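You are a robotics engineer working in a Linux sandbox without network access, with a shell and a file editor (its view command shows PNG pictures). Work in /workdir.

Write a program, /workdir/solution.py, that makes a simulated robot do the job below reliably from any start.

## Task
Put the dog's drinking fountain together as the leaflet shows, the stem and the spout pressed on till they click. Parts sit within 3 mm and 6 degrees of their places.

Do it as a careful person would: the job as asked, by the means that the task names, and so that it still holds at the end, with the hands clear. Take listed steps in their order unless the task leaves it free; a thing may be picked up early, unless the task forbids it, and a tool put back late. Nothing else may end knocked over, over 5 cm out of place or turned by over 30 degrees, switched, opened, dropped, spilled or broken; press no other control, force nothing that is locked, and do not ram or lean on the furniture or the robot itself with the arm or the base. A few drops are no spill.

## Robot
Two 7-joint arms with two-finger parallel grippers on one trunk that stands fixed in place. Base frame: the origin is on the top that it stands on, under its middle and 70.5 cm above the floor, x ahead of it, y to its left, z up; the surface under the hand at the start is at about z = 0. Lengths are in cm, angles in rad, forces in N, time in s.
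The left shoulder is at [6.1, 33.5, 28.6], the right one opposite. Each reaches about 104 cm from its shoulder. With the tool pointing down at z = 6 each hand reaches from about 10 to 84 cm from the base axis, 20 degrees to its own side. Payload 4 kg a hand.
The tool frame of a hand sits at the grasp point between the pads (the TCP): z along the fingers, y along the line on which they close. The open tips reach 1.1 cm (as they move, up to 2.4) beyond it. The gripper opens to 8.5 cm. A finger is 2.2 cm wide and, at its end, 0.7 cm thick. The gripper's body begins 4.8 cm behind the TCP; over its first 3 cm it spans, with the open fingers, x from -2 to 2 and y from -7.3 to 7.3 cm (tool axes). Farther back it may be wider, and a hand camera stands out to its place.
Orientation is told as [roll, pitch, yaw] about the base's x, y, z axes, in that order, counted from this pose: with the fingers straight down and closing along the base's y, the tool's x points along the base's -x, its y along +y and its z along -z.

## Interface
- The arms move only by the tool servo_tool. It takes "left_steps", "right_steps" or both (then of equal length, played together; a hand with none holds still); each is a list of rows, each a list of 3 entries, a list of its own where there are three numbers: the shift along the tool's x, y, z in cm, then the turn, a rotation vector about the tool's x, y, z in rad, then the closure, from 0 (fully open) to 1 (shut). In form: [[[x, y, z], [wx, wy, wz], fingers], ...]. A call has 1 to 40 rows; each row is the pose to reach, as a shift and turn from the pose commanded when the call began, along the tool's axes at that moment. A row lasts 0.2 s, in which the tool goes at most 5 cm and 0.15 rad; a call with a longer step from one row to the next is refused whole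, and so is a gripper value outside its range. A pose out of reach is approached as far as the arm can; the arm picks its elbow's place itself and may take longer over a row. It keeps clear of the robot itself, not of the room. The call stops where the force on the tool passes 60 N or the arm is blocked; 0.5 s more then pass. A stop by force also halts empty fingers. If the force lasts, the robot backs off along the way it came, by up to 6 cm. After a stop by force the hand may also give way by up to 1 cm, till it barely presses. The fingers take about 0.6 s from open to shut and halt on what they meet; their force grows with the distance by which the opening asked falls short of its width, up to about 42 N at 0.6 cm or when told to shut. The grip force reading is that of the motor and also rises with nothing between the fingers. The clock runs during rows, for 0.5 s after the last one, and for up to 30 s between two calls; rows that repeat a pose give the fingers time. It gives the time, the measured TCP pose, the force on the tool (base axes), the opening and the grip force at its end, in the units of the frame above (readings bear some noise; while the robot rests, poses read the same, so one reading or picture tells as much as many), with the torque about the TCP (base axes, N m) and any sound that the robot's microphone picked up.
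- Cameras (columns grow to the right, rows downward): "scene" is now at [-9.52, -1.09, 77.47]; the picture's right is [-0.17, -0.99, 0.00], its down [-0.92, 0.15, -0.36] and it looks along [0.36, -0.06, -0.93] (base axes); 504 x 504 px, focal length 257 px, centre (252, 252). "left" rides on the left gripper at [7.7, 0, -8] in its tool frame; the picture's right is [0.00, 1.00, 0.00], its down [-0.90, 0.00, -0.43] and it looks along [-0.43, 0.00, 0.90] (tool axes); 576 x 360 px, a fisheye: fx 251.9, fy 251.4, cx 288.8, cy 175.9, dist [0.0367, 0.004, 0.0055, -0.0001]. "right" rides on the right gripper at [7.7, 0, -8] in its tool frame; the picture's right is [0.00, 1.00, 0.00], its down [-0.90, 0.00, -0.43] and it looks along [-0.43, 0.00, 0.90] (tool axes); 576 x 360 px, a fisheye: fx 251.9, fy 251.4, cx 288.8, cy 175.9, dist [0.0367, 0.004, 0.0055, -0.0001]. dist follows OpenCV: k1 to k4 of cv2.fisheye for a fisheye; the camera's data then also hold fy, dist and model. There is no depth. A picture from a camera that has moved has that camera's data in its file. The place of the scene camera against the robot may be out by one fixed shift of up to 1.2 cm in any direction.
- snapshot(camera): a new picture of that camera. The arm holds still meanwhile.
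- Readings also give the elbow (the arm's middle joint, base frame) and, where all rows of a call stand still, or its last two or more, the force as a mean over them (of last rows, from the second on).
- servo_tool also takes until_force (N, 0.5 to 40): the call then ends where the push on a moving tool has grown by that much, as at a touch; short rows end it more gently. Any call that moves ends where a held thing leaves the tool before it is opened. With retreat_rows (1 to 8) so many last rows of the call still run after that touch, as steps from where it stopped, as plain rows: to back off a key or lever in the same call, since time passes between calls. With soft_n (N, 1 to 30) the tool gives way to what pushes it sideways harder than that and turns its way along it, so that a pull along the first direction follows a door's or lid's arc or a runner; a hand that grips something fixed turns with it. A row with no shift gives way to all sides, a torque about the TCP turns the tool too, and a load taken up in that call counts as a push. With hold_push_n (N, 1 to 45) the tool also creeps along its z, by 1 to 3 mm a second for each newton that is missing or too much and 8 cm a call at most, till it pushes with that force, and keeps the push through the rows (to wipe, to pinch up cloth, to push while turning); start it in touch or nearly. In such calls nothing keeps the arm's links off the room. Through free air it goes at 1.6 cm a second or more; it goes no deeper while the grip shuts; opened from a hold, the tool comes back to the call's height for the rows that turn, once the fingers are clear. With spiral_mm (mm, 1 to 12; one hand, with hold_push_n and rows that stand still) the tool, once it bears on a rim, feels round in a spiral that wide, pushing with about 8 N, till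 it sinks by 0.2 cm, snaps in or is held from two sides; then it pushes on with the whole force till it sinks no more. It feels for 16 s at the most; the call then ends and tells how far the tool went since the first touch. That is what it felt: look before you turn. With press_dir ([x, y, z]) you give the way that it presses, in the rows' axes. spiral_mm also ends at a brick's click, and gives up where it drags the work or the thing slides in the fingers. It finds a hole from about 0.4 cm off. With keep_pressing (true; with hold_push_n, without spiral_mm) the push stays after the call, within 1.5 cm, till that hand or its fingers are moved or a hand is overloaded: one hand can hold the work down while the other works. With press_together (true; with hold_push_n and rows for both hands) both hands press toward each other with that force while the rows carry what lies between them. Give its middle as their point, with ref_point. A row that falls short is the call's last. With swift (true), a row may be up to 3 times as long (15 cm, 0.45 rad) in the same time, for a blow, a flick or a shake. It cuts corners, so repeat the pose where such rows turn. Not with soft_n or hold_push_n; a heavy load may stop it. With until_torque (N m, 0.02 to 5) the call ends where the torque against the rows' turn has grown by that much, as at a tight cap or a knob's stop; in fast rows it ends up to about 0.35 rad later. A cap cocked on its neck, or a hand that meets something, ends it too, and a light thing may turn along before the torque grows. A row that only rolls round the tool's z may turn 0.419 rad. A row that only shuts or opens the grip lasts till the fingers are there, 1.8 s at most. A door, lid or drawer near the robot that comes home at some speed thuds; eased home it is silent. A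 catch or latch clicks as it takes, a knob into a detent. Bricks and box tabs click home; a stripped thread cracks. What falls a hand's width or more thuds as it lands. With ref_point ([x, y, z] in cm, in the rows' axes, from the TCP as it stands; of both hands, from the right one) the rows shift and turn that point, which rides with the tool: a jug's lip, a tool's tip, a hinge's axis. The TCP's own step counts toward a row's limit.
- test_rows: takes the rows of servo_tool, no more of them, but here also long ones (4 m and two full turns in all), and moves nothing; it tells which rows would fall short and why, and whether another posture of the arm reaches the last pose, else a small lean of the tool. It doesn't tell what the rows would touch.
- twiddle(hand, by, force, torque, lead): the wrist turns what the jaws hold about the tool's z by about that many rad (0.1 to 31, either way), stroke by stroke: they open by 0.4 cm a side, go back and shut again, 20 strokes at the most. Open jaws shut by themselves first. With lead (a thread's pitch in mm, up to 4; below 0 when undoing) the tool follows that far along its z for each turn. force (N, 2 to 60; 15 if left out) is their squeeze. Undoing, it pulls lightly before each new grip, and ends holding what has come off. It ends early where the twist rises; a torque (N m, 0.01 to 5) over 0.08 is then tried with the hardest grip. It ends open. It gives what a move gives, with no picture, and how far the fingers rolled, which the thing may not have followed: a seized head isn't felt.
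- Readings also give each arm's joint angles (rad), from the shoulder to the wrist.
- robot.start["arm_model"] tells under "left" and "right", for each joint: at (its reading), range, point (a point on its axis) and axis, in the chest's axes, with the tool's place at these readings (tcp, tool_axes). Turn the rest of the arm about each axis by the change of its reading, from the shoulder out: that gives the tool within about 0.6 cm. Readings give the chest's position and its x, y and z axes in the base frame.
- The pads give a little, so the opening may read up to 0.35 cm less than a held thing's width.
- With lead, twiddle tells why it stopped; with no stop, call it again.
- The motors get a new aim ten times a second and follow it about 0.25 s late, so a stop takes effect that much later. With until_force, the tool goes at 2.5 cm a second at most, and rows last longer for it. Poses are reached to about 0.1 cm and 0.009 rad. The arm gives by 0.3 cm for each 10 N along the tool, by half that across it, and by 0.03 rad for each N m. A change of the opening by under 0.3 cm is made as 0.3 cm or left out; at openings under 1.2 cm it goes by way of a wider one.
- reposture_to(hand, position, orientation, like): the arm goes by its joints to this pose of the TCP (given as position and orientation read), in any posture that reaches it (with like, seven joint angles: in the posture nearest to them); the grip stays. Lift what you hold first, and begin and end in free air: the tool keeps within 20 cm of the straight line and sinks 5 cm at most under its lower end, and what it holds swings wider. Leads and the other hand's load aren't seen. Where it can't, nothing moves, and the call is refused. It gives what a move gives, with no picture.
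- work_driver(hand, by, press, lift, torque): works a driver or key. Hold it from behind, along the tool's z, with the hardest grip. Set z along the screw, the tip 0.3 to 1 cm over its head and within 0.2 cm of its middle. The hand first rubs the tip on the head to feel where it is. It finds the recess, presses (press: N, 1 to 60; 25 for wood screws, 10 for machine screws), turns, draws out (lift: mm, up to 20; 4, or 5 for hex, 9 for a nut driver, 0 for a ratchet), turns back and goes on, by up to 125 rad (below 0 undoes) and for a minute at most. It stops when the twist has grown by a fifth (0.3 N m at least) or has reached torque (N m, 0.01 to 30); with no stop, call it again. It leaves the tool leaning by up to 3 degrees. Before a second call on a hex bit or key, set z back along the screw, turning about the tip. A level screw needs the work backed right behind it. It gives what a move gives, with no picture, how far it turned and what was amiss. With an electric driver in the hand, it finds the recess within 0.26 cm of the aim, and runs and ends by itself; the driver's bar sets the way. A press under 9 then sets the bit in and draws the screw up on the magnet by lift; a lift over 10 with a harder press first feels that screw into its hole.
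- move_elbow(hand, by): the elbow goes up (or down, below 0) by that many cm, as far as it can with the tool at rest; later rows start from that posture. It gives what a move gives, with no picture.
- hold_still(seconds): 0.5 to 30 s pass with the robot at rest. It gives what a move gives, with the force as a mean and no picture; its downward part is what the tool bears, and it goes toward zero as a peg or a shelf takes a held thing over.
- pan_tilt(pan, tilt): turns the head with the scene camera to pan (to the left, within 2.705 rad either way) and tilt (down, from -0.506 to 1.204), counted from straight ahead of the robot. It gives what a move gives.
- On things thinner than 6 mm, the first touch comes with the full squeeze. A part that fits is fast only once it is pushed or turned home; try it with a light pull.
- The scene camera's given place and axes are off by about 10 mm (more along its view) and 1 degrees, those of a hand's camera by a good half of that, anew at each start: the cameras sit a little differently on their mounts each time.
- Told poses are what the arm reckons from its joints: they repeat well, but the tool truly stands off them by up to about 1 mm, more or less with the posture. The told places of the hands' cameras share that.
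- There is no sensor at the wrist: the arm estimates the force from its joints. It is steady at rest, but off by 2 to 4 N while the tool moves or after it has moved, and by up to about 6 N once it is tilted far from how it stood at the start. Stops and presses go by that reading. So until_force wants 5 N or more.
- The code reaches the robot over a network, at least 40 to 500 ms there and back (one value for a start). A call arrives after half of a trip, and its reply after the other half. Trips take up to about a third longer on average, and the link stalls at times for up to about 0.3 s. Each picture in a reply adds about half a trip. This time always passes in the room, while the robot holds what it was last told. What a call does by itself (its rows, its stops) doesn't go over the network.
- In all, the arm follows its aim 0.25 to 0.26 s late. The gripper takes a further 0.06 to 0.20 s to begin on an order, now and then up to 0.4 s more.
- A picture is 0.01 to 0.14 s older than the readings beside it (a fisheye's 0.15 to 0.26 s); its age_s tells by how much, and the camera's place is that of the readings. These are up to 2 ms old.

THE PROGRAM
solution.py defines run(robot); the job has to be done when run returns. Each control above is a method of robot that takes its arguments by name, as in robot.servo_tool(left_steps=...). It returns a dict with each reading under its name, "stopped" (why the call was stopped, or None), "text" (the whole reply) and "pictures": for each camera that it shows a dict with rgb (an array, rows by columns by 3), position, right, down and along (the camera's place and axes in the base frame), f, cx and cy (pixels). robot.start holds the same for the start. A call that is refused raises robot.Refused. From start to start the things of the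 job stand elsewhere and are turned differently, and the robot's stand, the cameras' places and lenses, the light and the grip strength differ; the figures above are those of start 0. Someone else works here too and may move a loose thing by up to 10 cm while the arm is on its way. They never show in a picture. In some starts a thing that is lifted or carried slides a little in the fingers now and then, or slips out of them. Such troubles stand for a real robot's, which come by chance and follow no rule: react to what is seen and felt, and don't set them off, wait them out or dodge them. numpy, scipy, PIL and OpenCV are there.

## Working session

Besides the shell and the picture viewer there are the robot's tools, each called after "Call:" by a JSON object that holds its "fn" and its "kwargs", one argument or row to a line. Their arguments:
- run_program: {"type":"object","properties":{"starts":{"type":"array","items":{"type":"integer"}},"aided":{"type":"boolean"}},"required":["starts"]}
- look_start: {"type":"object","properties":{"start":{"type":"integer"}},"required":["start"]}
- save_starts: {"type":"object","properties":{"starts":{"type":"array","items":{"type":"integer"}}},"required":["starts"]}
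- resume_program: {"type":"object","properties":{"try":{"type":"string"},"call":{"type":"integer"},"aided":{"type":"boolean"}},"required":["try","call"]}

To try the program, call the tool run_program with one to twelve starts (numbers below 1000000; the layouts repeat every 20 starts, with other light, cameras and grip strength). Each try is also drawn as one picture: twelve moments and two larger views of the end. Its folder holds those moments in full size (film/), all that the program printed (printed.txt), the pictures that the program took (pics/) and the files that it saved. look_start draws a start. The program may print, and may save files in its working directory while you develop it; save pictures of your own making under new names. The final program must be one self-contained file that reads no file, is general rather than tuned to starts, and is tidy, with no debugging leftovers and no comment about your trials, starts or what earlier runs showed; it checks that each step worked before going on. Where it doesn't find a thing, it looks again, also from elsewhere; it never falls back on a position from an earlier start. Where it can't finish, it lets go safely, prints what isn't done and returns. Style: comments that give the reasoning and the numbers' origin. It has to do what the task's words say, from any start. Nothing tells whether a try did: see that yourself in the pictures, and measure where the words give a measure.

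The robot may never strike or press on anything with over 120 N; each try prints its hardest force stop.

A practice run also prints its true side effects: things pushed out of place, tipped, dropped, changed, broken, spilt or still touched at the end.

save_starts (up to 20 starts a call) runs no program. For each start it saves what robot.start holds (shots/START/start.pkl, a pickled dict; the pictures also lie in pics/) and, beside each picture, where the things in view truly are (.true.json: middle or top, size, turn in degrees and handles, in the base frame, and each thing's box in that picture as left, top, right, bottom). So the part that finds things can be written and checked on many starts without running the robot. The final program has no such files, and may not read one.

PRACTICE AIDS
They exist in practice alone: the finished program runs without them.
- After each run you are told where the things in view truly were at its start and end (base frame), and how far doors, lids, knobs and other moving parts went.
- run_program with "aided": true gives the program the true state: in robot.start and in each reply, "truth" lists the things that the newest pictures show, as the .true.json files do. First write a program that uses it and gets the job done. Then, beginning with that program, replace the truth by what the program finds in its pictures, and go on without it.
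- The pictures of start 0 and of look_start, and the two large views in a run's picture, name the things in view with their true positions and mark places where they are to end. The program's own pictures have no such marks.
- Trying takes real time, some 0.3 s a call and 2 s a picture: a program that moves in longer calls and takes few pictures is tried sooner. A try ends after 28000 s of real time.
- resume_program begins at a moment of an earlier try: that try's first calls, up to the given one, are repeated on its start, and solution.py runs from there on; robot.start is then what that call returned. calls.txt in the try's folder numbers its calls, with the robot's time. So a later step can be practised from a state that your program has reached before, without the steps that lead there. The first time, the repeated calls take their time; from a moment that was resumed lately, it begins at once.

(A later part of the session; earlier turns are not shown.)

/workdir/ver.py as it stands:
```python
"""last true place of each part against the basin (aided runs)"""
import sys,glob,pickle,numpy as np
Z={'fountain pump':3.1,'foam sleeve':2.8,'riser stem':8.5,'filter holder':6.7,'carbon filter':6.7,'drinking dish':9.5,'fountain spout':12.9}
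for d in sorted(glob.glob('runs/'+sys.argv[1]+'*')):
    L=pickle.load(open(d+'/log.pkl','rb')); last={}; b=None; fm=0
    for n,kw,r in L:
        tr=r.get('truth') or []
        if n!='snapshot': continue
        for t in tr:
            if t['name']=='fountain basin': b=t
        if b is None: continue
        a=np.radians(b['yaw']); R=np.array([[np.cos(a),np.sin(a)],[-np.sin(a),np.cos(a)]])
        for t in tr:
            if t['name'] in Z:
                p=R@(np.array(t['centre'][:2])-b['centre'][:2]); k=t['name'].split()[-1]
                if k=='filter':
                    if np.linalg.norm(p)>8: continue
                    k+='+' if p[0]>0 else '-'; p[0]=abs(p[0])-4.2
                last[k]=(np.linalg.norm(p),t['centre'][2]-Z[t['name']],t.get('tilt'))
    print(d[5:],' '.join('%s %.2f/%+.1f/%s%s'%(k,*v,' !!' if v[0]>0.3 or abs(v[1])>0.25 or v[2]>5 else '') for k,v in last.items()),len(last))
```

Call:
{"fn": "run_program", "kwargs": {
  "starts": [101,222,343,464,585,706,827,948,1069,1190,1311,1432],
  "aided": true
}}

```text
start 101: the program ran to its end; ended at 337 s after 231 calls; force stops 0; side effects: none; picture: runs/027_start101/film.png
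truly, at the start (base frame, cm): fountain basin middle [28.0, -7.7, 3.5], turned -91.0 degrees; fountain pump middle [25.5, 23.0, 2.7], turned -86.0 degrees; foam sleeve middle [24.8, 32.5, 1.6], turned -86.0 degrees; filter holder middle [34.9, 29.7, 1.9], turned -86.0 degrees; drinking dish middle [29.5, -46.8, 1.7], turned -79.0 degrees; carbon filter middle [22.4, -33.4, 1.5], turned -79.0 degrees; carbon filter middle [31.2, -31.7, 1.5], turned -79.0 degrees; riser stem middle [26.0, 15.1, 4.7], turned -86.0 degrees; fountain spout middle [36.0, 15.2, 2.0], turned -86.0 degrees; fountain leaflet middle [54.0, 18.0, 13.3], turned -90.0 degrees; filter tray middle [28.5, -41.9, 0.6], turned -79.0 degrees; pump tray middle [30.3, 25.4, 1.2], turned -86.0 degrees
truly, at the end (base frame, cm): fountain basin middle [28.0, -7.7, 3.5], turned -91.0 degrees; filter holder middle [28.0, -7.6, 6.7], turned -91.0 degrees; drinking dish middle [28.1, -7.7, 9.5], turned -34.0 degrees; carbon filter middle [28.0, -11.9, 6.7], turned -152.0 degrees; riser stem middle [28.0, -7.6, 8.5], turned -101.0 degrees; fountain spout middle [28.0, -7.6, 12.9], turned -86.0 degrees; filter tray middle [28.5, -41.9, 0.6], turned -79.0 degrees; coffee dripper middle [50.7, -67.8, 15.9], turned 170.0 degrees; coffee mill crank middle [29.0, -78.7, 19.8], turned to 0.0 degrees (shut 0.0, open 360.0); coffee pad middle [40.0, -62.5, 1.8], turned 0.0 degrees; coffee pad middle [40.0, -62.5, 0.6], turned 0.0 degrees; coffee mill middle [29.0, -72.0, 8.3], turned -90.0 degrees; coffee mill drawer middle [26.8, -72.0, 3.2], slid to 0.0 (shut 0.0, open 7.5); coffee carafe middle [50.4, -67.7, 5.8], turned 170.0 degrees; pump tray middle [30.3, 25.4, 1.2], turned -86.0 degrees; cup of coffee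 beans middle [36.0, -83.0, 3.5], turned 0.0 degrees
truly, parts that move: coffee mill drawer slides from 0 (shut) to 75 (open) mm: 0 at the start, 0 to 0 on the way, 0 at the end; coffee mill crank turns from 0 (shut) to 360 (open) degrees: 0 at the start, 0 to 0 on the way, 0 at the end
lowest elbow 50.7 cpu 25 t 337.3

start 222: the program ran to its end; ended at 344 s after 238 calls; force stops 0; side effects: none; picture: runs/027_start222/film.png
truly, at the start (base frame, cm): fountain basin middle [22.9, -2.3, 3.5], turned -97.0 degrees; fountain pump middle [21.7, 25.2, 2.7], turned -90.0 degrees; foam sleeve middle [21.7, 34.7, 1.6], turned -90.0 degrees; filter holder middle [31.5, 31.2, 1.9], turned -90.0 degrees; drinking dish middle [26.0, -39.7, 1.7], turned -92.0 degrees; carbon filter middle [21.9, -25.1, 1.5], turned -92.0 degrees; carbon filter middle [30.9, -25.3, 1.5], turned -92.0 degrees; riser stem middle [21.7, 17.2, 4.7], turned -90.0 degrees; fountain spout middle [31.7, 16.7, 2.0], turned -90.0 degrees; fountain leaflet middle [49.0, 23.0, 13.3], turned -90.0 degrees; pump tray middle [26.7, 27.2, 1.2], turned -90.0 degrees; filter tray middle [26.1, -34.7, 0.6], turned -92.0 degrees
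truly, at the end (base frame, cm): fountain basin middle [22.9, -2.3, 3.5], turned -97.0 degrees; foam sleeve middle [23.0, -2.3, 2.8], turned -122.0 degrees; filter holder middle [22.9, -2.3, 6.7], turned -97.0 degrees; drinking dish middle [23.0, -2.3, 9.5], turned -61.0 degrees; carbon filter middle [22.3, -6.5, 6.7], turned 153.0 degrees; riser stem middle [22.9, -2.2, 8.5], turned -75.0 degrees; fountain spout middle [22.9, -2.2, 12.9], turned -90.0 degrees; coffee dripper middle [45.7, -62.8, 15.9], turned 170.0 degrees; coffee mill crank middle [24.0, -73.7, 19.8], turned to 0.0 degrees (shut 0.0, open 360.0); coffee pad middle [35.0, -57.5, 1.8], turned 0.0 degrees; coffee pad middle [35.0, -57.5, 0.6], turned 0.0 degrees; coffee mill middle [24.0, -67.0, 8.3], turned -90.0 degrees; coffee carafe middle [45.4, -62.7, 5.8], turned 170.0 degrees; coffee mill drawer middle [21.8, -67.0, 3.2], slid to 0.0 (shut 0.0, open 7.5); filter tray middle [26.1, -34.7, 0.6], turned -92.0 degrees; pump tray middle [26.7, 27.2, 1.2], turned -90.0 degrees
truly, parts that move: coffee mill crank turns from 0 (shut) to 360 (open) degrees: 0 at the start, 0 to 0 on the way, 0 at the end; coffee mill drawer slides from 0 (shut) to 75 (open) mm: 0 at the start, 0 to 0 on the way, 0 at the end
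the pump isn't where it was seen
lowest elbow 48.9 cpu 27 t 344.0

start 343: the program ran to its end; ended at 318 s after 227 calls; force stops 0; side effects: none; picture: runs/027_start343/film.png
truly, at the start (base frame, cm): fountain basin middle [24.5, -7.4, 3.5], turned -90.0 degrees; fountain pump middle [20.4, 27.9, 2.7], turned -90.0 degrees; foam sleeve middle [20.4, 37.4, 1.6], turned -90.0 degrees; filter holder middle [30.2, 33.9, 1.9], turned -90.0 degrees; drinking dish middle [25.2, -39.6, 1.7], turned -92.0 degrees; carbon filter middle [21.1, -25.0, 1.5], turned -92.0 degrees; carbon filter middle [30.1, -25.2, 1.5], turned -92.0 degrees; riser stem middle [20.3, 19.9, 4.7], turned -90.0 degrees; fountain spout middle [30.3, 19.4, 2.0], turned -90.0 degrees; fountain leaflet middle [48.4, 24.2, 13.3], turned -89.0 degrees; coffee dripper middle [45.7, -62.8, 15.9], turned 170.0 degrees; filter tray middle [25.3, -34.6, 0.6], turned -92.0 degrees; pump tray middle [25.4, 29.9, 1.2], turned -90.0 degrees
truly, at the end (base frame, cm): fountain basin middle [24.5, -7.4, 3.5], turned -90.0 degrees; filter holder middle [24.6, -7.4, 6.7], turned -90.0 degrees; drinking dish middle [24.6, -7.5, 9.5], turned -77.0 degrees; carbon filter middle [24.6, -11.6, 6.7], turned -178.0 degrees; riser stem middle [24.5, -7.4, 8.5], turned -45.0 degrees; fountain spout middle [24.5, -7.4, 12.9], turned -90.0 degrees; coffee dripper middle [45.7, -62.8, 15.9], turned 170.0 degrees; coffee mill crank middle [24.0, -73.7, 19.8], turned to 0.0 degrees (shut 0.0, open 360.0); coffee pad middle [35.0, -57.5, 1.8], turned 0.0 degrees; coffee pad middle [35.0, -57.5, 0.6], turned 0.0 degrees; coffee mill middle [24.0, -67.0, 8.3], turned -90.0 degrees; coffee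 carafe middle [45.4, -62.7, 5.8], turned 170.0 degrees; coffee mill drawer middle [21.8, -67.0, 3.2], slid to 0.0 (shut 0.0, open 7.5); filter tray middle [25.3, -34.6, 0.6], turned -92.0 degrees; pump tray middle [25.4, 29.9, 1.2], turned -90.0 degrees; fountain leaflet middle [48.4, 24.2, 13.3], turned -89.0 degrees
truly, parts that move: coffee mill crank turns from 0 (shut) to 360 (open) degrees: 0 at the start, 0 to 0 on the way, 0 at the end; coffee mill drawer slides from 0 (shut) to 75 (open) mm: 0 at the start, 0 to 0 on the way, 0 at the end
lowest elbow 47.59 cpu 26 t 318.1

start 464: the program ran to its end; ended at 349 s after 244 calls; force stops 0; side effects: none; picture: runs/027_start464/film.png
truly, at the start (base frame, cm): fountain basin middle [24.1, -2.6, 3.5], turned -95.0 degrees; fountain pump middle [19.0, 26.0, 2.7], turned -86.0 degrees; foam sleeve middle [18.4, 35.5, 1.6], turned -86.0 degrees; filter holder middle [28.4, 32.7, 1.9], turned -86.0 degrees; drinking dish middle [24.4, -39.9, 1.7], turned -94.0 degrees; carbon filter middle [20.9, -25.2, 1.5], turned -94.0 degrees; carbon filter middle [29.9, -25.8, 1.5], turned -94.0 degrees; riser stem middle [19.5, 18.1, 4.7], turned -86.0 degrees; fountain spout middle [29.5, 18.2, 2.0], turned -86.0 degrees; fountain leaflet middle [49.0, 23.0, 13.3], turned -90.0 degrees; filter tray middle [24.8, -35.0, 0.6], turned -94.0 degrees; coffee dripper middle [45.7, -62.8, 15.9], turned 170.0 degrees; pump tray middle [23.9, 28.4, 1.2], turned -86.0 degrees; coffee pad middle [35.0, -57.5, 1.8], turned 0.0 degrees; coffee carafe middle [45.4, -62.7, 5.8], turned 170.0 degrees; coffee pad middle [35.0, -57.5, 0.6], turned 0.0 degrees
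truly, at the end (base frame, cm): fountain basin middle [24.1, -2.6, 3.5], turned -95.0 degrees; foam sleeve middle [24.0, -2.6, 2.8], turned 8.0 degrees; filter holder middle [24.1, -2.6, 6.7], turned -95.0 degrees; drinking dish middle [24.1, -2.6, 9.5], turned -62.0 degrees; carbon filter middle [23.7, -6.8, 6.7], turned -166.0 degrees; riser stem middle [24.1, -2.6, 8.5], turned -71.0 degrees; fountain spout middle [24.1, -2.6, 12.9], turned -84.0 degrees; coffee dripper middle [45.7, -62.8, 15.9], turned 170.0 degrees; coffee mill crank middle [24.0, -73.7, 19.8], turned to 0.0 degrees (shut 0.0, open 360.0); coffee pad middle [35.0, -57.5, 1.8], turned 0.0 degrees; coffee pad middle [35.0, -57.5, 0.6], turned 0.0 degrees; coffee mill middle [24.0, -67.0, 8.3], turned -90.0 degrees; coffee carafe middle [45.4, -62.7, 5.8], turned 170.0 degrees; coffee mill drawer middle [21.8, -67.0, 3.2], slid to 0.0 (shut 0.0, open 7.5); filter tray middle [24.8, -35.0, 0.6], turned -94.0 degrees; pump tray middle [23.9, 28.4, 1.2], turned -86.0 degrees
truly, parts that move: coffee mill crank turns from 0 (shut) to 360 (open) degrees: 0 at the start, 0 to 0 on the way, 0 at the end; coffee mill drawer slides from 0 (shut) to 75 (open) mm: 0 at the start, 0 to 0 on the way, 0 at the end
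the foam sleeve isn't where it was seen
lowest elbow 46.1 cpu 26 t 349.4

start 585: the program ran to its end; ended at 433 s after 226 calls; force stops 0; side effects: none; picture: runs/027_start585/film.png
truly, at the start (base frame, cm): fountain basin middle [30.8, -5.1, 3.5], turned -91.0 degrees; fountain pump middle [26.0, 23.0, 2.7], turned -91.0 degrees; foam sleeve middle [26.1, 32.5, 1.6], turned -91.0 degrees; filter holder middle [35.9, 28.8, 1.9], turned -91.0 degrees; drinking dish middle [29.4, -46.1, 1.7], turned -84.0 degrees; carbon filter middle [23.5, -32.1, 1.5], turned -84.0 degrees; carbon filter middle [32.5, -31.3, 1.5], turned -84.0 degrees; riser stem middle [25.8, 15.0, 4.7], turned -91.0 degrees; fountain spout middle [35.8, 14.3, 2.0], turned -91.0 degrees; fountain leaflet middle [54.0, 18.0, 13.3], turned -90.0 degrees; pump tray middle [31.0, 24.9, 1.2], turned -91.0 degrees; filter tray middle [28.9, -41.1, 0.6], turned -84.0 degrees
truly, at the end (base frame, cm): fountain basin middle [30.8, -5.1, 3.5], turned -91.0 degrees; foam sleeve middle [30.8, -5.1, 2.8], turned -111.0 degrees; filter holder middle [30.9, -5.2, 6.7], turned -91.0 degrees; drinking dish middle [30.9, -5.2, 9.5], turned -36.0 degrees; carbon filter middle [30.9, -9.4, 6.7], turned -155.0 degrees; riser stem middle [30.8, -5.1, 8.5], turned -76.0 degrees; fountain spout middle [30.8, -5.1, 12.9], turned -91.0 degrees; coffee dripper middle [50.7, -67.8, 15.9], turned 170.0 degrees; coffee mill crank middle [29.0, -78.7, 19.8], turned to 0.0 degrees (shut 0.0, open 360.0); filter tray middle [28.9, -41.1, 0.6], turned -84.0 degrees; coffee pad middle [40.0, -62.5, 1.8], turned 0.0 degrees; coffee pad middle [40.0, -62.5, 0.6], turned 0.0 degrees; coffee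 mill middle [29.0, -72.0, 8.3], turned -90.0 degrees; coffee mill drawer middle [26.8, -72.0, 3.2], slid to 0.0 (shut 0.0, open 7.5); coffee carafe middle [50.4, -67.7, 5.8], turned 170.0 degrees; pump tray middle [31.0, 24.9, 1.2], turned -91.0 degrees
truly, parts that move: coffee mill drawer slides from 0 (shut) to 75 (open) mm: 0 at the start, 0 to 0 on the way, 0 at the end; coffee mill crank turns from 0 (shut) to 360 (open) degrees: 0 at the start, 0 to 0 on the way, 0 at the end
lowest elbow 47.6 cpu 26 t 432.5

start 706: the program ran to its end; ended at 436 s after 241 calls; force stops 0; side effects: none; picture: runs/027_start706/film.png
truly, at the start (base frame, cm): fountain basin middle [27.8, -15.8, 3.5], turned -98.0 degrees; fountain pump middle [23.1, 15.7, 2.7], turned -88.0 degrees; foam sleeve middle [22.6, 25.2, 1.6], turned -88.0 degrees; filter holder middle [32.6, 22.1, 1.9], turned -88.0 degrees; drinking dish middle [29.7, -51.1, 1.7], turned -87.0 degrees; carbon filter middle [24.4, -36.9, 1.5], turned -87.0 degrees; carbon filter middle [33.4, -36.4, 1.5], turned -87.0 degrees; riser stem middle [23.4, 7.7, 4.7], turned -88.0 degrees; fountain spout middle [33.4, 7.7, 2.0], turned -88.0 degrees; fountain leaflet middle [52.5, 13.8, 13.3], turned -89.0 degrees; filter tray middle [29.4, -46.1, 0.6], turned -87.0 degrees; coffee dripper middle [50.7, -72.8, 15.9], turned 170.0 degrees; coffee pad middle [40.0, -67.5, 1.8], turned 0.0 degrees; coffee pad middle [40.0, -67.5, 0.6], turned 0.0 degrees; pump tray middle [28.0, 17.9, 1.2], turned -88.0 degrees
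truly, at the end (base frame, cm): fountain basin middle [27.7, -15.6, 3.5], turned -99.0 degrees; filter holder middle [27.8, -15.7, 6.7], turned -99.0 degrees; drinking dish middle [27.8, -15.7, 9.5], turned 7.0 degrees; carbon filter middle [27.1, -19.9, 6.7], turned -155.0 degrees; fountain spout middle [27.7, -15.7, 12.9], turned -88.0 degrees; filter tray middle [29.4, -46.1, 0.6], turned -87.0 degrees; coffee pad middle [40.0, -67.5, 1.8], turned 0.0 degrees; coffee dripper middle [50.7, -72.8, 15.9], turned 170.0 degrees; coffee pad middle [40.0, -67.5, 0.6], turned 0.0 degrees; coffee mill crank middle [29.0, -83.7, 19.8], turned to 0.0 degrees (shut 0.0, open 360.0); coffee mill middle [29.0, -77.0, 8.3], turned -90.0 degrees; coffee mill drawer middle [26.8, -77.0, 3.2], slid to 0.0 (shut 0.0, open 7.5); coffee carafe middle [50.4, -72.7, 5.8], turned 170.0 degrees; pump tray middle [28.0, 17.9, 1.2], turned -88.0 degrees
truly, parts that move: coffee mill drawer slides from 0 (shut) to 75 (open) mm: 0 at the start, 0 to 0 on the way, 0 at the end; coffee mill crank turns from 0 (shut) to 360 (open) degrees: 0 at the start, 0 to 0 on the way, 0 at the end
the foam sleeve isn't where it was seen
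lowest elbow 49.79 cpu 26 t 435.8

start 827: the program ran to its end; ended at 759 s after 356 calls; force stops 0; side effects: none; picture: runs/027_start827/film.png
truly, at the start (base frame, cm): fountain basin middle [29.9, -12.9, 3.5], turned -86.0 degrees; fountain pump middle [25.5, 21.4, 2.7], turned -92.0 degrees; foam sleeve middle [25.8, 30.9, 1.6], turned -92.0 degrees; filter holder middle [35.5, 27.1, 1.9], turned -92.0 degrees; drinking dish middle [27.7, -46.9, 1.7], turned -93.0 degrees; carbon filter middle [24.0, -32.1, 1.5], turned -93.0 degrees; carbon filter middle [33.0, -32.6, 1.5], turned -93.0 degrees; riser stem middle [25.2, 13.4, 4.7], turned -92.0 degrees; fountain spout middle [35.2, 12.6, 2.0], turned -92.0 degrees; fountain leaflet middle [54.0, 18.0, 13.3], turned -90.0 degrees; coffee dripper middle [50.7, -67.8, 15.9], turned 170.0 degrees; filter tray middle [28.0, -41.9, 0.6], turned -93.0 degrees; coffee pad middle [40.0, -62.5, 1.8], turned 0.0 degrees; coffee carafe middle [50.4, -67.7, 5.8], turned 170.0 degrees; coffee pad middle [40.0, -62.5, 0.6], turned 0.0 degrees; pump tray middle [30.6, 23.3, 1.2], turned -92.0 degrees
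truly, at the end (base frame, cm): fountain basin middle [29.9, -12.9, 3.5], turned -86.0 degrees; foam sleeve middle [29.9, -13.0, 2.8], turned -122.0 degrees; filter holder middle [30.0, -12.9, 6.7], turned -87.0 degrees; drinking dish middle [29.9, -13.0, 9.5], turned -35.0 degrees; carbon filter middle [30.2, -17.2, 6.7], turned -165.0 degrees; fountain spout middle [29.9, -13.0, 12.9], turned -92.0 degrees; coffee dripper middle [50.7, -67.8, 15.9], turned 170.0 degrees; filter tray middle [28.0, -41.9, 0.6], turned -93.0 degrees; coffee mill crank middle [29.0, -78.7, 19.8], turned to 0.0 degrees (shut 0.0, open 360.0); coffee pad middle [40.0, -62.5, 1.8], turned 0.0 degrees; coffee pad middle [40.0, -62.5, 0.6], turned 0.0 degrees; coffee mill middle [29.0, -72.0, 8.3], turned -90.0 degrees; coffee mill drawer middle [26.8, -72.0, 3.2], slid to 0.0 (shut 0.0, open 7.5); coffee carafe middle [50.4, -67.7, 5.8], turned 170.0 degrees; pump tray middle [30.6, 23.3, 1.2], turned -92.0 degrees; cup of coffee beans middle [36.0, -83.0, 3.5], turned 0.0 degrees
truly, parts that move: coffee mill drawer slides from 0 (shut) to 75 (open) mm: 0 at the start, 0 to 0 on the way, 0 at the end; coffee mill crank turns from 0 (shut) to 360 (open) degrees: 0 at the start, 0 to 0 on the way, 0 at the end
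the pump isn't where it was seen
the filter holder stops 1.5 cm above its place; lining it up again
the filter holder stops 1.5 cm above its place; lining it up again
the filter holder stops 1.8 cm above its place; lining it up again
the filter holder doesn't go in
the filter holder stops 0.7 cm above its place; lining it up again
the filter holder stops 1.3 cm above its place; lining it up again
the filter holder stops 1.3 cm above its place; lining it up again
the filter holder doesn't go in
lowest elbow 49.2 cpu 152 t 759.2

start 948: the program ran to its end; ended at 387 s after 247 calls; force stops 0; side effects: none; picture: runs/027_start948/film.png
truly, at the start (base frame, cm): fountain basin middle [30.6, -10.5, 3.5], turned -96.0 degrees; fountain pump middle [24.7, 23.5, 2.7], turned -88.0 degrees; foam sleeve middle [24.3, 33.0, 1.6], turned -88.0 degrees; filter holder middle [34.2, 29.8, 1.9], turned -88.0 degrees; drinking dish middle [28.2, -48.8, 1.7], turned -89.0 degrees; carbon filter middle [23.4, -34.4, 1.5], turned -89.0 degrees; carbon filter middle [32.4, -34.2, 1.5], turned -89.0 degrees; riser stem middle [24.9, 15.5, 4.7], turned -88.0 degrees; fountain spout middle [34.9, 15.3, 2.0], turned -88.0 degrees; fountain leaflet middle [53.6, 19.1, 13.3], turned -88.0 degrees; coffee dripper middle [50.7, -67.8, 15.9], turned 170.0 degrees; coffee pad middle [40.0, -62.5, 1.8], turned 0.0 degrees; coffee carafe middle [50.4, -67.7, 5.8], turned 170.0 degrees; filter tray middle [28.1, -43.8, 0.6], turned -89.0 degrees; coffee pad middle [40.0, -62.5, 0.6], turned 0.0 degrees; coffee mill crank middle [29.0, -78.7, 19.8], turned to 0.0 degrees (shut 0.0, open 360.0)
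truly, at the end (base frame, cm): fountain basin middle [30.6, -10.5, 3.5], turned -96.0 degrees; filter holder middle [30.5, -10.5, 6.7], turned -96.0 degrees; drinking dish middle [30.6, -10.6, 9.5], turned 4.0 degrees; carbon filter middle [30.1, -14.8, 6.7], turned -145.0 degrees; riser stem middle [30.6, -10.5, 8.5], turned -74.0 degrees; fountain spout middle [30.6, -10.5, 12.9], turned -88.0 degrees; filter tray middle [28.1, -43.8, 0.6], turned -89.0 degrees; coffee dripper middle [50.7, -67.8, 15.9], turned 170.0 degrees; coffee mill crank middle [29.0, -78.7, 19.8], turned to 0.0 degrees (shut 0.0, open 360.0); coffee pad middle [40.0, -62.5, 1.8], turned 0.0 degrees; coffee pad middle [40.0, -62.5, 0.6], turned 0.0 degrees; coffee mill middle [29.0, -72.0, 8.3], turned -90.0 degrees; coffee mill drawer middle [26.8, -72.0, 3.2], slid to 0.0 (shut 0.0, open 7.5); coffee carafe middle [50.4, -67.7, 5.8], turned 170.0 degrees; pump tray middle [29.6, 25.6, 1.2], turned -88.0 degrees; fountain leaflet middle [53.6, 19.1, 13.3], turned -88.0 degrees
truly, parts that move: coffee mill crank turns from 0 (shut) to 360 (open) degrees: 0 at the start, 0 to 0 on the way, 0 at the end; coffee mill drawer slides from 0 (shut) to 75 (open) mm: 0 at the start, 0 to 0 on the way, 0 at the end
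the pump has left the fingers
lowest elbow 44.7 cpu 42 t 387.0

start 1069: the program ran to its end; ended at 316 s after 229 calls; force stops 0; side effects: none; picture: runs/027_start1069/film.png
truly, at the start (base frame, cm): fountain basin middle [24.9, -6.2, 3.5], turned -86.0 degrees; fountain pump middle [19.7, 27.3, 2.7], turned -93.0 degrees; foam sleeve middle [20.2, 36.8, 1.6], turned -93.0 degrees; filter holder middle [29.8, 32.8, 1.9], turned -93.0 degrees; drinking dish middle [24.6, -42.1, 1.7], turned -90.0 degrees; carbon filter middle [20.1, -27.7, 1.5], turned -90.0 degrees; carbon filter middle [29.1, -27.6, 1.5], turned -90.0 degrees; riser stem middle [19.2, 19.4, 4.7], turned -93.0 degrees; fountain spout middle [29.2, 18.3, 2.0], turned -93.0 degrees; fountain leaflet middle [48.9, 23.6, 13.3], turned -91.0 degrees; coffee dripper middle [45.7, -62.8, 15.9], turned 170.0 degrees; filter tray middle [24.6, -37.1, 0.6], turned -90.0 degrees; coffee pad middle [35.0, -57.5, 1.8], turned 0.0 degrees; coffee carafe middle [45.4, -62.7, 5.8], turned 170.0 degrees
truly, at the end (base frame, cm): fountain basin middle [24.9, -6.2, 3.5], turned -86.0 degrees; foam sleeve middle [25.0, -6.2, 2.8], turned -127.0 degrees; filter holder middle [25.0, -6.1, 6.7], turned -85.0 degrees; drinking dish middle [25.0, -6.2, 9.5], turned -45.0 degrees; carbon filter middle [25.4, -10.4, 6.7], turned -147.0 degrees; riser stem middle [25.0, -6.2, 8.5], turned -93.0 degrees; fountain spout middle [25.0, -6.2, 12.9], turned -93.0 degrees; coffee dripper middle [45.7, -62.8, 15.9], turned 170.0 degrees; coffee mill crank middle [24.0, -73.7, 19.8], turned to 0.0 degrees (shut 0.0, open 360.0); coffee pad middle [35.0, -57.5, 1.8], turned 0.0 degrees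; coffee pad middle [35.0, -57.5, 0.6], turned 0.0 degrees; coffee mill middle [24.0, -67.0, 8.3], turned -90.0 degrees; coffee carafe middle [45.4, -62.7, 5.8], turned 170.0 degrees; filter tray middle [24.6, -37.1, 0.6], turned -90.0 degrees; coffee mill drawer middle [21.8, -67.0, 3.2], slid to 0.0 (shut 0.0, open 7.5); pump tray middle [24.8, 29.0, 1.2], turned -93.0 degrees
truly, parts that move: coffee mill crank turns from 0 (shut) to 360 (open) degrees: 0 at the start, 0 to 0 on the way, 0 at the end; coffee mill drawer slides from 0 (shut) to 75 (open) mm: 0 at the start, 0 to 0 on the way, 0 at the end
lowest elbow 48.2 cpu 26 t 316.0

start 1190: the program ran to its end; ended at 374 s after 226 calls; force stops 0; side effects: none; picture: runs/027_start1190/film.png
truly, at the start (base frame, cm): fountain basin middle [28.8, -13.8, 3.5], turned -70.0 degrees; fountain pump middle [26.6, 16.6, 2.7], turned -90.0 degrees; foam sleeve middle [26.5, 26.1, 1.6], turned -90.0 degrees; filter holder middle [36.3, 22.7, 1.9], turned -90.0 degrees; drinking dish middle [29.4, -52.1, 1.7], turned -89.0 degrees; carbon filter middle [24.7, -37.7, 1.5], turned -89.0 degrees; carbon filter middle [33.7, -37.5, 1.5], turned -89.0 degrees; riser stem middle [26.6, 8.6, 4.7], turned -90.0 degrees; fountain spout middle [36.6, 8.2, 2.0], turned -90.0 degrees; fountain leaflet middle [54.0, 13.0, 13.3], turned -90.0 degrees; coffee dripper middle [50.7, -72.8, 15.9], turned 170.0 degrees; filter tray middle [29.3, -47.1, 0.6], turned -89.0 degrees; coffee pad middle [40.0, -67.5, 1.8], turned 0.0 degrees; coffee pad middle [40.0, -67.5, 0.6], turned 0.0 degrees; coffee carafe middle [50.4, -72.7, 5.8], turned 170.0 degrees; coffee mill crank middle [29.0, -83.7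, 19.8], turned to 0.0 degrees (shut 0.0, open 360.0)
truly, at the end (base frame, cm): fountain basin middle [28.8, -13.8, 3.5], turned -70.0 degrees; foam sleeve middle [28.8, -13.9, 2.8], turned -89.0 degrees; filter holder middle [28.8, -13.9, 6.7], turned -70.0 degrees; drinking dish middle [28.9, -14.0, 9.5], turned 1.0 degrees; carbon filter middle [30.2, -18.0, 6.7], turned -116.0 degrees; riser stem middle [28.9, -13.9, 8.5], turned -104.0 degrees; fountain spout middle [28.9, -14.0, 12.9], turned -89.0 degrees; filter tray middle [29.3, -47.1, 0.6], turned -89.0 degrees; coffee pad middle [40.0, -67.5, 1.8], turned 0.0 degrees; coffee dripper middle [50.7, -72.8, 15.9], turned 170.0 degrees; coffee pad middle [40.0, -67.5, 0.6], turned 0.0 degrees; coffee mill crank middle [29.0, -83.7, 19.8], turned to 0.0 degrees (shut 0.0, open 360.0); coffee mill middle [29.0, -77.0, 8.3], turned -90.0 degrees; coffee mill drawer middle [26.8, -77.0, 3.2], slid to 0.0 (shut 0.0, open 7.5); coffee carafe middle [50.4, -72.7, 5.8], turned 170.0 degrees; pump tray middle [31.5, 18.6, 1.2], turned -90.0 degrees
truly, parts that move: coffee mill crank turns from 0 (shut) to 360 (open) degrees: 0 at the start, 0 to 0 on the way, 0 at the end; coffee mill drawer slides from 0 (shut) to 75 (open) mm: 0 at the start, 0 to 0 on the way, 0 at the end
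lowest elbow 49.82 cpu 26 t 374.0

start 1311: the program ran to its end; ended at 393 s after 248 calls; force stops 0; side effects: none; picture: runs/027_start1311/film.png
truly, at the start (base frame, cm): fountain basin middle [24.1, -8.1, 3.5], turned -72.0 degrees; fountain pump middle [20.8, 21.4, 2.7], turned -87.0 degrees; foam sleeve middle [20.4, 30.9, 1.6], turned -87.0 degrees; filter holder middle [30.3, 27.9, 1.9], turned -87.0 degrees; drinking dish middle [26.7, -45.2, 1.7], turned -90.0 degrees; carbon filter middle [22.2, -30.7, 1.5], turned -90.0 degrees; carbon filter middle [31.2, -30.7, 1.5], turned -90.0 degrees; riser stem middle [21.2, 13.4, 4.7], turned -87.0 degrees; fountain spout middle [31.2, 13.4, 2.0], turned -87.0 degrees; fountain leaflet middle [49.0, 18.0, 13.3], turned -90.0 degrees; coffee dripper middle [45.7, -67.8, 15.9], turned 170.0 degrees; filter tray middle [26.7, -40.2, 0.6], turned -90.0 degrees; coffee pad middle [35.0, -62.5, 1.8], turned 0.0 degrees; coffee carafe middle [45.4, -67.7, 5.8], turned 170.0 degrees; coffee pad middle [35.0, -62.5, 0.6], turned 0.0 degrees; coffee mill middle [24.0, -72.0, 8.3], turned -90.0 degrees
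truly, at the end (base frame, cm): fountain basin middle [24.1, -8.1, 3.5], turned -72.0 degrees; foam sleeve middle [24.0, -8.1, 2.8], turned -71.0 degrees; filter holder middle [24.1, -8.2, 6.7], turned -72.0 degrees; drinking dish middle [24.1, -8.3, 9.5], turned -32.0 degrees; carbon filter middle [25.4, -12.2, 6.7], turned -132.0 degrees; riser stem middle [24.1, -8.2, 8.5], turned -103.0 degrees; fountain spout middle [24.1, -8.2, 12.9], turned -87.0 degrees; coffee dripper middle [45.7, -67.8, 15.9], turned 170.0 degrees; coffee pad middle [35.0, -62.5, 1.8], turned 0.0 degrees; filter tray middle [26.7, -40.2, 0.6], turned -90.0 degrees; coffee pad middle [35.0, -62.5, 0.6], turned 0.0 degrees; coffee mill crank middle [24.0, -78.7, 19.8], turned to 0.0 degrees (shut 0.0, open 360.0); coffee carafe middle [45.4, -67.7, 5.8], turned 170.0 degrees; coffee mill middle [24.0, -72.0, 8.3], turned -90.0 degrees; coffee mill drawer middle [21.8, -72.0, 3.2], slid to 0.0 (shut 0.0, open 7.5); pump tray middle [25.7, 23.7, 1.2], turned -87.0 degrees
truly, parts that move: coffee mill drawer slides from 0 (shut) to 75 (open) mm: 0 at the start, 0 to 0 on the way, 0 at the end; coffee mill crank turns from 0 (shut) to 360 (open) degrees: 0 at the start, 0 to 0 on the way, 0 at the end
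the dish has left the fingers
lowest elbow 49.69 cpu 43 t 393.3

start 1432: the program ran to its end; ended at 381 s after 229 calls; force stops 0; side effects: none; picture: runs/027_start1432/film.png
truly, at the start (base frame, cm): fountain basin middle [29.5, -9.6, 3.5], turned -77.0 degrees; fountain pump middle [23.4, 22.7, 2.7], turned -99.0 degrees; foam sleeve middle [24.9, 32.1, 1.6], turned -99.0 degrees; filter holder middle [34.0, 27.1, 1.9], turned -99.0 degrees; drinking dish middle [31.5, -46.7, 1.7], turned -90.0 degrees; carbon filter middle [27.1, -32.2, 1.5], turned -90.0 degrees; carbon filter middle [36.1, -32.2, 1.5], turned -90.0 degrees; riser stem middle [22.2, 14.8, 4.7], turned -99.0 degrees; fountain spout middle [32.0, 12.8, 2.0], turned -99.0 degrees; fountain leaflet middle [53.4, 19.3, 13.3], turned -89.0 degrees; filter tray middle [31.6, -41.7, 0.6], turned -90.0 degrees; coffee dripper middle [50.7, -67.8, 15.9], turned 170.0 degrees; coffee pad middle [40.0, -62.5, 1.8], turned 0.0 degrees; coffee pad middle [40.0, -62.5, 0.6], turned 0.0 degrees; pump tray middle [28.7, 23.9, 1.2], turned -99.0 degrees; coffee carafe middle [50.4, -67.7, 5.8], turned 170.0 degrees
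truly, at the end (base frame, cm): fountain basin middle [29.5, -9.7, 3.5], turned -77.0 degrees; foam sleeve middle [29.5, -9.7, 2.8], turned -113.0 degrees; filter holder middle [29.5, -9.7, 6.7], turned -77.0 degrees; drinking dish middle [29.6, -9.7, 9.5], turned -45.0 degrees; carbon filter middle [30.5, -13.8, 6.7], turned -148.0 degrees; riser stem middle [29.6, -9.7, 8.5], turned -84.0 degrees; fountain spout middle [29.6, -9.7, 12.9], turned -99.0 degrees; filter tray middle [31.6, -41.7, 0.6], turned -90.0 degrees; coffee dripper middle [50.7, -67.8, 15.9], turned 170.0 degrees; coffee mill crank middle [29.0, -78.7, 19.8], turned to 0.0 degrees (shut 0.0, open 360.0); coffee pad middle [40.0, -62.5, 1.8], turned 0.0 degrees; coffee pad middle [40.0, -62.5, 0.6], turned 0.0 degrees; coffee mill middle [29.0, -72.0, 8.3], turned -90.0 degrees; coffee mill drawer middle [26.8, -72.0, 3.2], slid to 0.0 (shut 0.0, open 7.5); coffee carafe middle [50.4, -67.7, 5.8], turned 170.0 degrees; pump tray middle [28.7, 23.9, 1.2], turned -99.0 degrees
truly, parts that move: coffee mill drawer slides from 0 (shut) to 75 (open) mm: 0 at the start, 0 to 0 on the way, 0 at the end; coffee mill crank turns from 0 (shut) to 360 (open) degrees: 0 at the start, 0 to 0 on the way, 0 at the end
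lowest elbow 49.91 cpu 26 t 381.1
```

```bash
cd /workdir; python3 ver.py 027; grep -n "" runs/027_start827/dev.txt | sed -n '/holder/,$p' | grep -v "repost" | cut -c1-175 | sed -n 1,75p
```

```text
027_start101 pump 0.10/+0.0/0 sleeve 0.00/+0.0/0 holder 0.10/+0.0/0 dish 0.10/+0.0/0 stem 0.10/+0.0/0 spout 0.10/+0.0/0 filter+ 0.07/+0.0/0 filter- 0.16/+0.0/0 8
027_start1069 pump 0.10/+0.0/0 sleeve 0.10/+0.0/0 holder 0.14/+0.0/0 dish 0.10/+0.0/0 stem 0.10/+0.0/0 spout 0.10/+0.0/0 filter+ 0.21/+0.0/0 filter- 0.21/+0.0/0 8
027_start1190 pump 0.14/+0.0/0 sleeve 0.10/+0.0/0 holder 0.10/+0.0/0 dish 0.22/+0.0/0 stem 0.14/+0.0/0 spout 0.22/+0.0/0 filter+ 0.26/+0.0/0 filter- 0.08/+0.0/0 8
027_start1311 pump 0.10/+0.0/0 sleeve 0.10/+0.0/0 holder 0.10/+0.0/0 dish 0.20/+0.0/0 stem 0.10/+0.0/0 spout 0.10/+0.0/0 filter+ 0.11/+0.0/0 filter- 0.11/+0.0/0 8
027_start1432 pump 0.10/+0.0/0 sleeve 0.00/+0.0/0 holder 0.00/+0.0/0 dish 0.10/+0.0/0 stem 0.10/+0.0/0 spout 0.10/+0.0/0 filter+ 0.06/+0.0/0 filter- 0.21/+0.0/0 8
027_start222 pump 0.10/+0.0/0 sleeve 0.10/+0.0/0 holder 0.00/+0.0/0 dish 0.10/+0.0/0 stem 0.10/+0.0/0 spout 0.10/+0.0/0 filter+ 0.09/+0.0/0 filter- 0.25/+0.0/0 8
027_start343 pump 0.00/+0.0/0 sleeve 0.00/+0.0/0 holder 0.10/+0.0/0 dish 0.14/+0.0/0 stem 0.00/+0.0/0 spout 0.00/+0.0/0 filter+ 0.10/+0.0/0 filter- 0.14/+0.0/0 8
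027_start464 pump 0.00/+0.0/0 sleeve 0.10/+0.0/0 holder 0.00/+0.0/0 dish 0.00/+0.0/0 stem 0.00/+0.0/0 spout 0.00/+0.0/0 filter+ 0.04/+0.0/0 filter- 0.13/+0.0/0 8
027_start585 pump 0.10/+0.0/1 sleeve 0.00/+0.0/0 holder 0.14/+0.0/0 dish 0.14/+0.0/0 stem 0.00/+0.0/1 spout 0.00/+0.0/1 filter+ 0.20/+0.0/0 filter- 0.13/+0.0/0 8
027_start706 pump 0.10/+0.0/0 sleeve 0.10/+0.0/0 holder 0.14/+0.0/0 dish 0.14/+0.0/0 stem 0.10/+0.0/0 spout 0.10/+0.0/0 filter+ 0.16/+0.0/0 filter- 0.06/+0.0/0 8
027_start827 pump 0.10/+0.0/0 sleeve 0.10/+0.0/0 holder 0.10/+0.0/0 dish 0.10/+0.0/0 stem 0.10/+0.0/0 spout 0.10/+0.0/0 filter+ 0.11/+0.0/0 filter- 0.19/+0.0/0 8
027_start948 pump 0.00/+0.0/0 sleeve 0.10/+0.0/0 holder 0.10/+0.0/0 dish 0.10/+0.0/0 stem 0.00/+0.0/0 spout 0.00/+0.0/0 filter+ 0.14/+0.0/0 filter- 0.14/+0.0/0 8
10:  .26 spot filter holder 0.81 [35.48 27.01  0.4 ] err [-0.02 -0.09  0.  ] tilt 0/0 yaw 0.1
11:  .26 spot foam sleeve 1.00 [25.79 30.86  0.4 ] err [-0.01 -0.04 -0.  ] tilt 0/0
12:  .26 spot stem 1.00 [25.23 13.4   0.4 ] err [ 0.03  0.   -0.1 ] tilt 0/0
13:  .26 spot spout 0.99 [35.13 12.58  0.4 ] err [-0.07 -0.02 -0.05] tilt 0/0
14:  .26 spot pump 0.83 [25.51 21.39  0.4 ] err [ 0.01 -0.01 -0.  ] tilt 0/0
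15:  .30 close pump 0.90 [25.6  21.36  0.28] err [ 0.1  -0.02 -0.12] tilt 1/0
16:  .30 plan pump left yaw 1.83 lean -0.08 cost 0.75 [25.64 21.29  4.19]
17:  .32 confirm pump 0.25 [24.93 22.18  0.4 ] err [ 0.53 -2.92 -0.  ] tilt 0/0
18:the pump isn't where it was seen
19:  .35 spot filter holder 0.88 [35.56 27.07  0.4 ] err [ 0.06 -0.03  0.  ] tilt 0/0 yaw 0.1
20:  .35 spot foam sleeve 1.00 [25.84 30.91  0.4 ] err [ 0.04  0.01 -0.  ] tilt 0/0
21:  .35 spot stem 0.99 [25.3  13.45  0.4 ] err [ 0.1   0.05 -0.1 ] tilt 0/0
22:  .35 spot spout 1.00 [35.22 12.63  0.4 ] err [ 0.02  0.03 -0.05] tilt 0/0
23:  .37 spot filter holder 0.87 [35.56 27.05  0.4 ] err [ 0.06 -0.05  0.  ] tilt 0/0 yaw 0.0
24:  .37 spot foam sleeve 1.00 [25.87 30.91  0.4 ] err [ 0.07  0.01 -0.  ] tilt 0/0
25:  .37 spot stem 0.99 [25.3  13.45  0.4 ] err [ 0.1   0.05 -0.1 ] tilt 0/0
26:  .37 spot spout 1.00 [35.24 12.61  0.4 ] err [ 0.04  0.01 -0.05] tilt 0/0
27:  .40 spot second filter 0.96 [ 33.03 -32.73   0.4 ] err [ 0.03 -0.13  0.  ] tilt 0/0
28:  .40 spot first filter 0.96 [ 24.05 -32.32   0.4 ] err [ 0.05 -0.22  0.  ] tilt 0/0
29:  .44 close pump 0.00 [ 33.03 -28.83   0.41] err [  8.36 -54.99  -0.26] tilt 28/0
30:  .46 explore pump 0.00 [ 36.39 -30.93   2.39] err [ 12.93 -54.83  -2.03] tilt 139/0
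31:  .48 spot dish 0.88 [ 27.59 -46.87   0.4 ] err [-0.11  0.03  0.  ] tilt 0/0
32:  .48 spot first filter 1.00 [ 23.88 -32.22   0.4 ] err [-0.12 -0.12  0.  ] tilt 0/0
33:  .48 spot second filter 0.99 [ 32.85 -32.68   0.4 ] err [-0.15 -0.08  0.  ] tilt 0/0
34:  .51 spot filter holder 0.90 [35.5  27.03  0.4 ] err [-0.   -0.07  0.  ] tilt 0/0 yaw 0.2
35:  .51 spot stem 1.00 [25.25 13.4   0.4 ] err [ 0.05  0.   -0.1 ] tilt 0/0
36:  .51 spot foam sleeve 0.96 [25.8  30.86  0.4 ] err [ 0.   -0.04 -0.  ] tilt 0/0
37:  .51 spot spout 1.00 [35.19 12.58  0.4 ] err [-0.01 -0.02 -0.05] tilt 0/0
38:  .53 spot filter holder 0.91 [35.53 27.07  0.4 ] err [ 0.03 -0.03  0.  ] tilt 0/0 yaw 0.0
39:  .53 spot foam sleeve 0.98 [25.88 30.9   0.4 ] err [ 0.08 -0.   -0.  ] tilt 0/0
40:  .53 spot stem 1.00 [25.3  13.45  0.4 ] err [ 0.1   0.05 -0.1 ] tilt 0/0
41:  .53 spot pump 0.96 [24.44 25.05  0.4 ] err [ 0.04 -0.05 -0.  ] tilt 0/0
42:  .53 spot spout 1.00 [35.25 12.63  0.4 ] err [ 0.05  0.03 -0.05] tilt 0/0
43:  .57 close pump 0.92 [24.56 25.07  0.21] err [ 0.09 -0.05 -0.19] tilt 2/0
44:  .57 plan pump left yaw 0.79 lean 0.30 cost 1.35 [24.77 25.33  4.29]
45:  .59 confirm pump 0.88 [24.4  25.02  0.4 ] err [-0.   -0.08 -0.  ] tilt 0/0
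46:  .61 confirm pump 0.92 [24.4  25.03  0.4 ] err [ 0.   -0.07 -0.  ] tilt 0/0
47:  .65 grip pump 0.95 [-0.8  -0.01  4.36] err [ 0.09 -0.08 -0.06] tilt 1/1
48:  .65 basin  1.00 [ 30.06 -12.92   0.03] err [ 0.16 -0.02] yaw -0.4
49:  .67 grip pump 0.92 [-0.8   0.01  4.36] err [ 0.14 -0.08 -0.07] tilt 1/1
50:  .69 down pump short -0.06 F [ 2.7 -0.2  2. ] at [ 30.1  -12.92   0.74] yaw 0.00 lean 0.30
51:  .75 basin  0.97 [ 30.06 -12.91   0.01] err [ 0.16 -0.01] yaw -0.4
52:  .75 close pump 0.90 [ 29.95 -13.02   0.64] err [ 0.04 -0.06 -0.16] tilt 3/0
53:  .77 spot filter holder 0.88 [35.54 27.06  0.4 ] err [ 0.04 -0.04  0.  ] tilt 0/0 yaw 0.1
54:  .77 spot foam sleeve 1.00 [25.84 30.91  0.4 ] err [ 0.04  0.01 -0.  ] tilt 0/0
55:  .77 spot stem 1.00 [25.28 13.43  0.4 ] err [ 0.08  0.03 -0.1 ] tilt 0/0
56:  .77 spot spout 1.00 [35.21 12.62  0.4 ] err [ 0.01  0.02 -0.05] tilt 0/0
57:  .81 close foam sleeve 0.98 [25.88 30.95  0.31] err [ 0.08  0.05 -0.09] tilt 0/0
58:  .81 plan foam sleeve left yaw 0.26 lean 0.22 cost 0.88 [26.13 31.    3.07]
59:  .83 confirm foam sleeve 0.99 [25.89 30.91  0.4 ] err [ 0.09  0.01 -0.  ] tilt 0/0
60:  .85 confirm foam sleeve 1.00 [25.88 30.89  0.4 ] err [ 0.08 -0.01 -0.  ] tilt 0/0
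61:  .89 grip foam sleeve 0.99 [-0.36  0.    2.76] err [ 0.04 -0.03  0.04] tilt 1/0
62:  .89 basin  1.00 [ 30.   -12.99   0.04] err [ 0.1  -0.09] yaw -0.4
63:  .91 grip foam sleeve 1.00 [-0.35 -0.    2.75] err [ 0.1  -0.08 -0.03] tilt 1/0
64:  .94 down foam sleeve short -0.08 F [1.3 0.5 1. ] at [ 30.03 -13.     3.12] yaw -0.00 lean 0.22
65:  .100 basin  1.00 [ 30.03 -12.91   0.01] err [ 0.13 -0.01] yaw -0.4
66:  .100 close foam sleeve 0.95 [ 30.   -12.97   1.6 ] err [ 0.05  0.   -0.  ] tilt 3/0
67:  .102 spot filter holder 0.90 [35.54 27.12  0.4 ] err [0.04 0.02 0.  ] tilt 0/0 yaw 0.1
68:  .102 spot stem 0.97 [25.29 13.5   0.4 ] err [ 0.09  0.1  -0.1 ] tilt 0/0
69:  .102 spot spout 1.00 [35.22 12.66  0.4 ] err [ 0.02  0.06 -0.05] tilt 0/0
70:  .106 close stem 0.99 [25.29 13.42  0.35] err [ 0.11  0.01 -0.15] tilt 0/0
71:  .106 plan stem left yaw 0.26 lean -0.00 cost 0.57 [25.34 13.4   5.51]
72:  .108 confirm stem 0.97 [25.33 13.39  0.4 ] err [ 0.13 -0.01 -0.1 ] tilt 0/0
73:  .110 confirm stem 0.78 [25.24 13.41  0.4 ] err [ 0.04  0.01 -0.1 ] tilt 0/0
74:  .114 grip stem 1.00 [0.19 0.03 5.07] err [ 0.09  0.   -0.06] tilt 1/0
75:  .114 basin  0.95 [ 30.01 -12.91   0.07] err [ 0.11 -0.01] yaw -0.4
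76:  .116 grip stem 0.91 [0.2  0.01 5.06] err [ 0.1  -0.02 -0.08] tilt 1/0
77:  .119 down stem short 0.17 F [ 1.1 -1.   2.5] at [ 30.06 -12.95   4.37] yaw 0.00 lean -0.00
78:  .120 pressed stem 15
79:   #121 t=264.0 ['heard: snap']
80:  .121 pressed stem 25
81:  .128 basin  0.98 [ 30.06 -12.91   0.02] err [ 0.16 -0.01] yaw -0.4
82:  .128 close stem 0.95 [ 30.02 -13.01   4.21] err [ 0.06 -0.1  -0.09] tilt 1/0
83:  .130 spot filter holder 0.93 [35.49 27.04  0.4 ] err [-0.01 -0.06  0.  ] tilt 0/0 yaw -0.1
84:  .130 spot spout 1.00 [35.13 12.61  0.4 ] err [-0.07  0.01 -0.05] tilt 0/0
```

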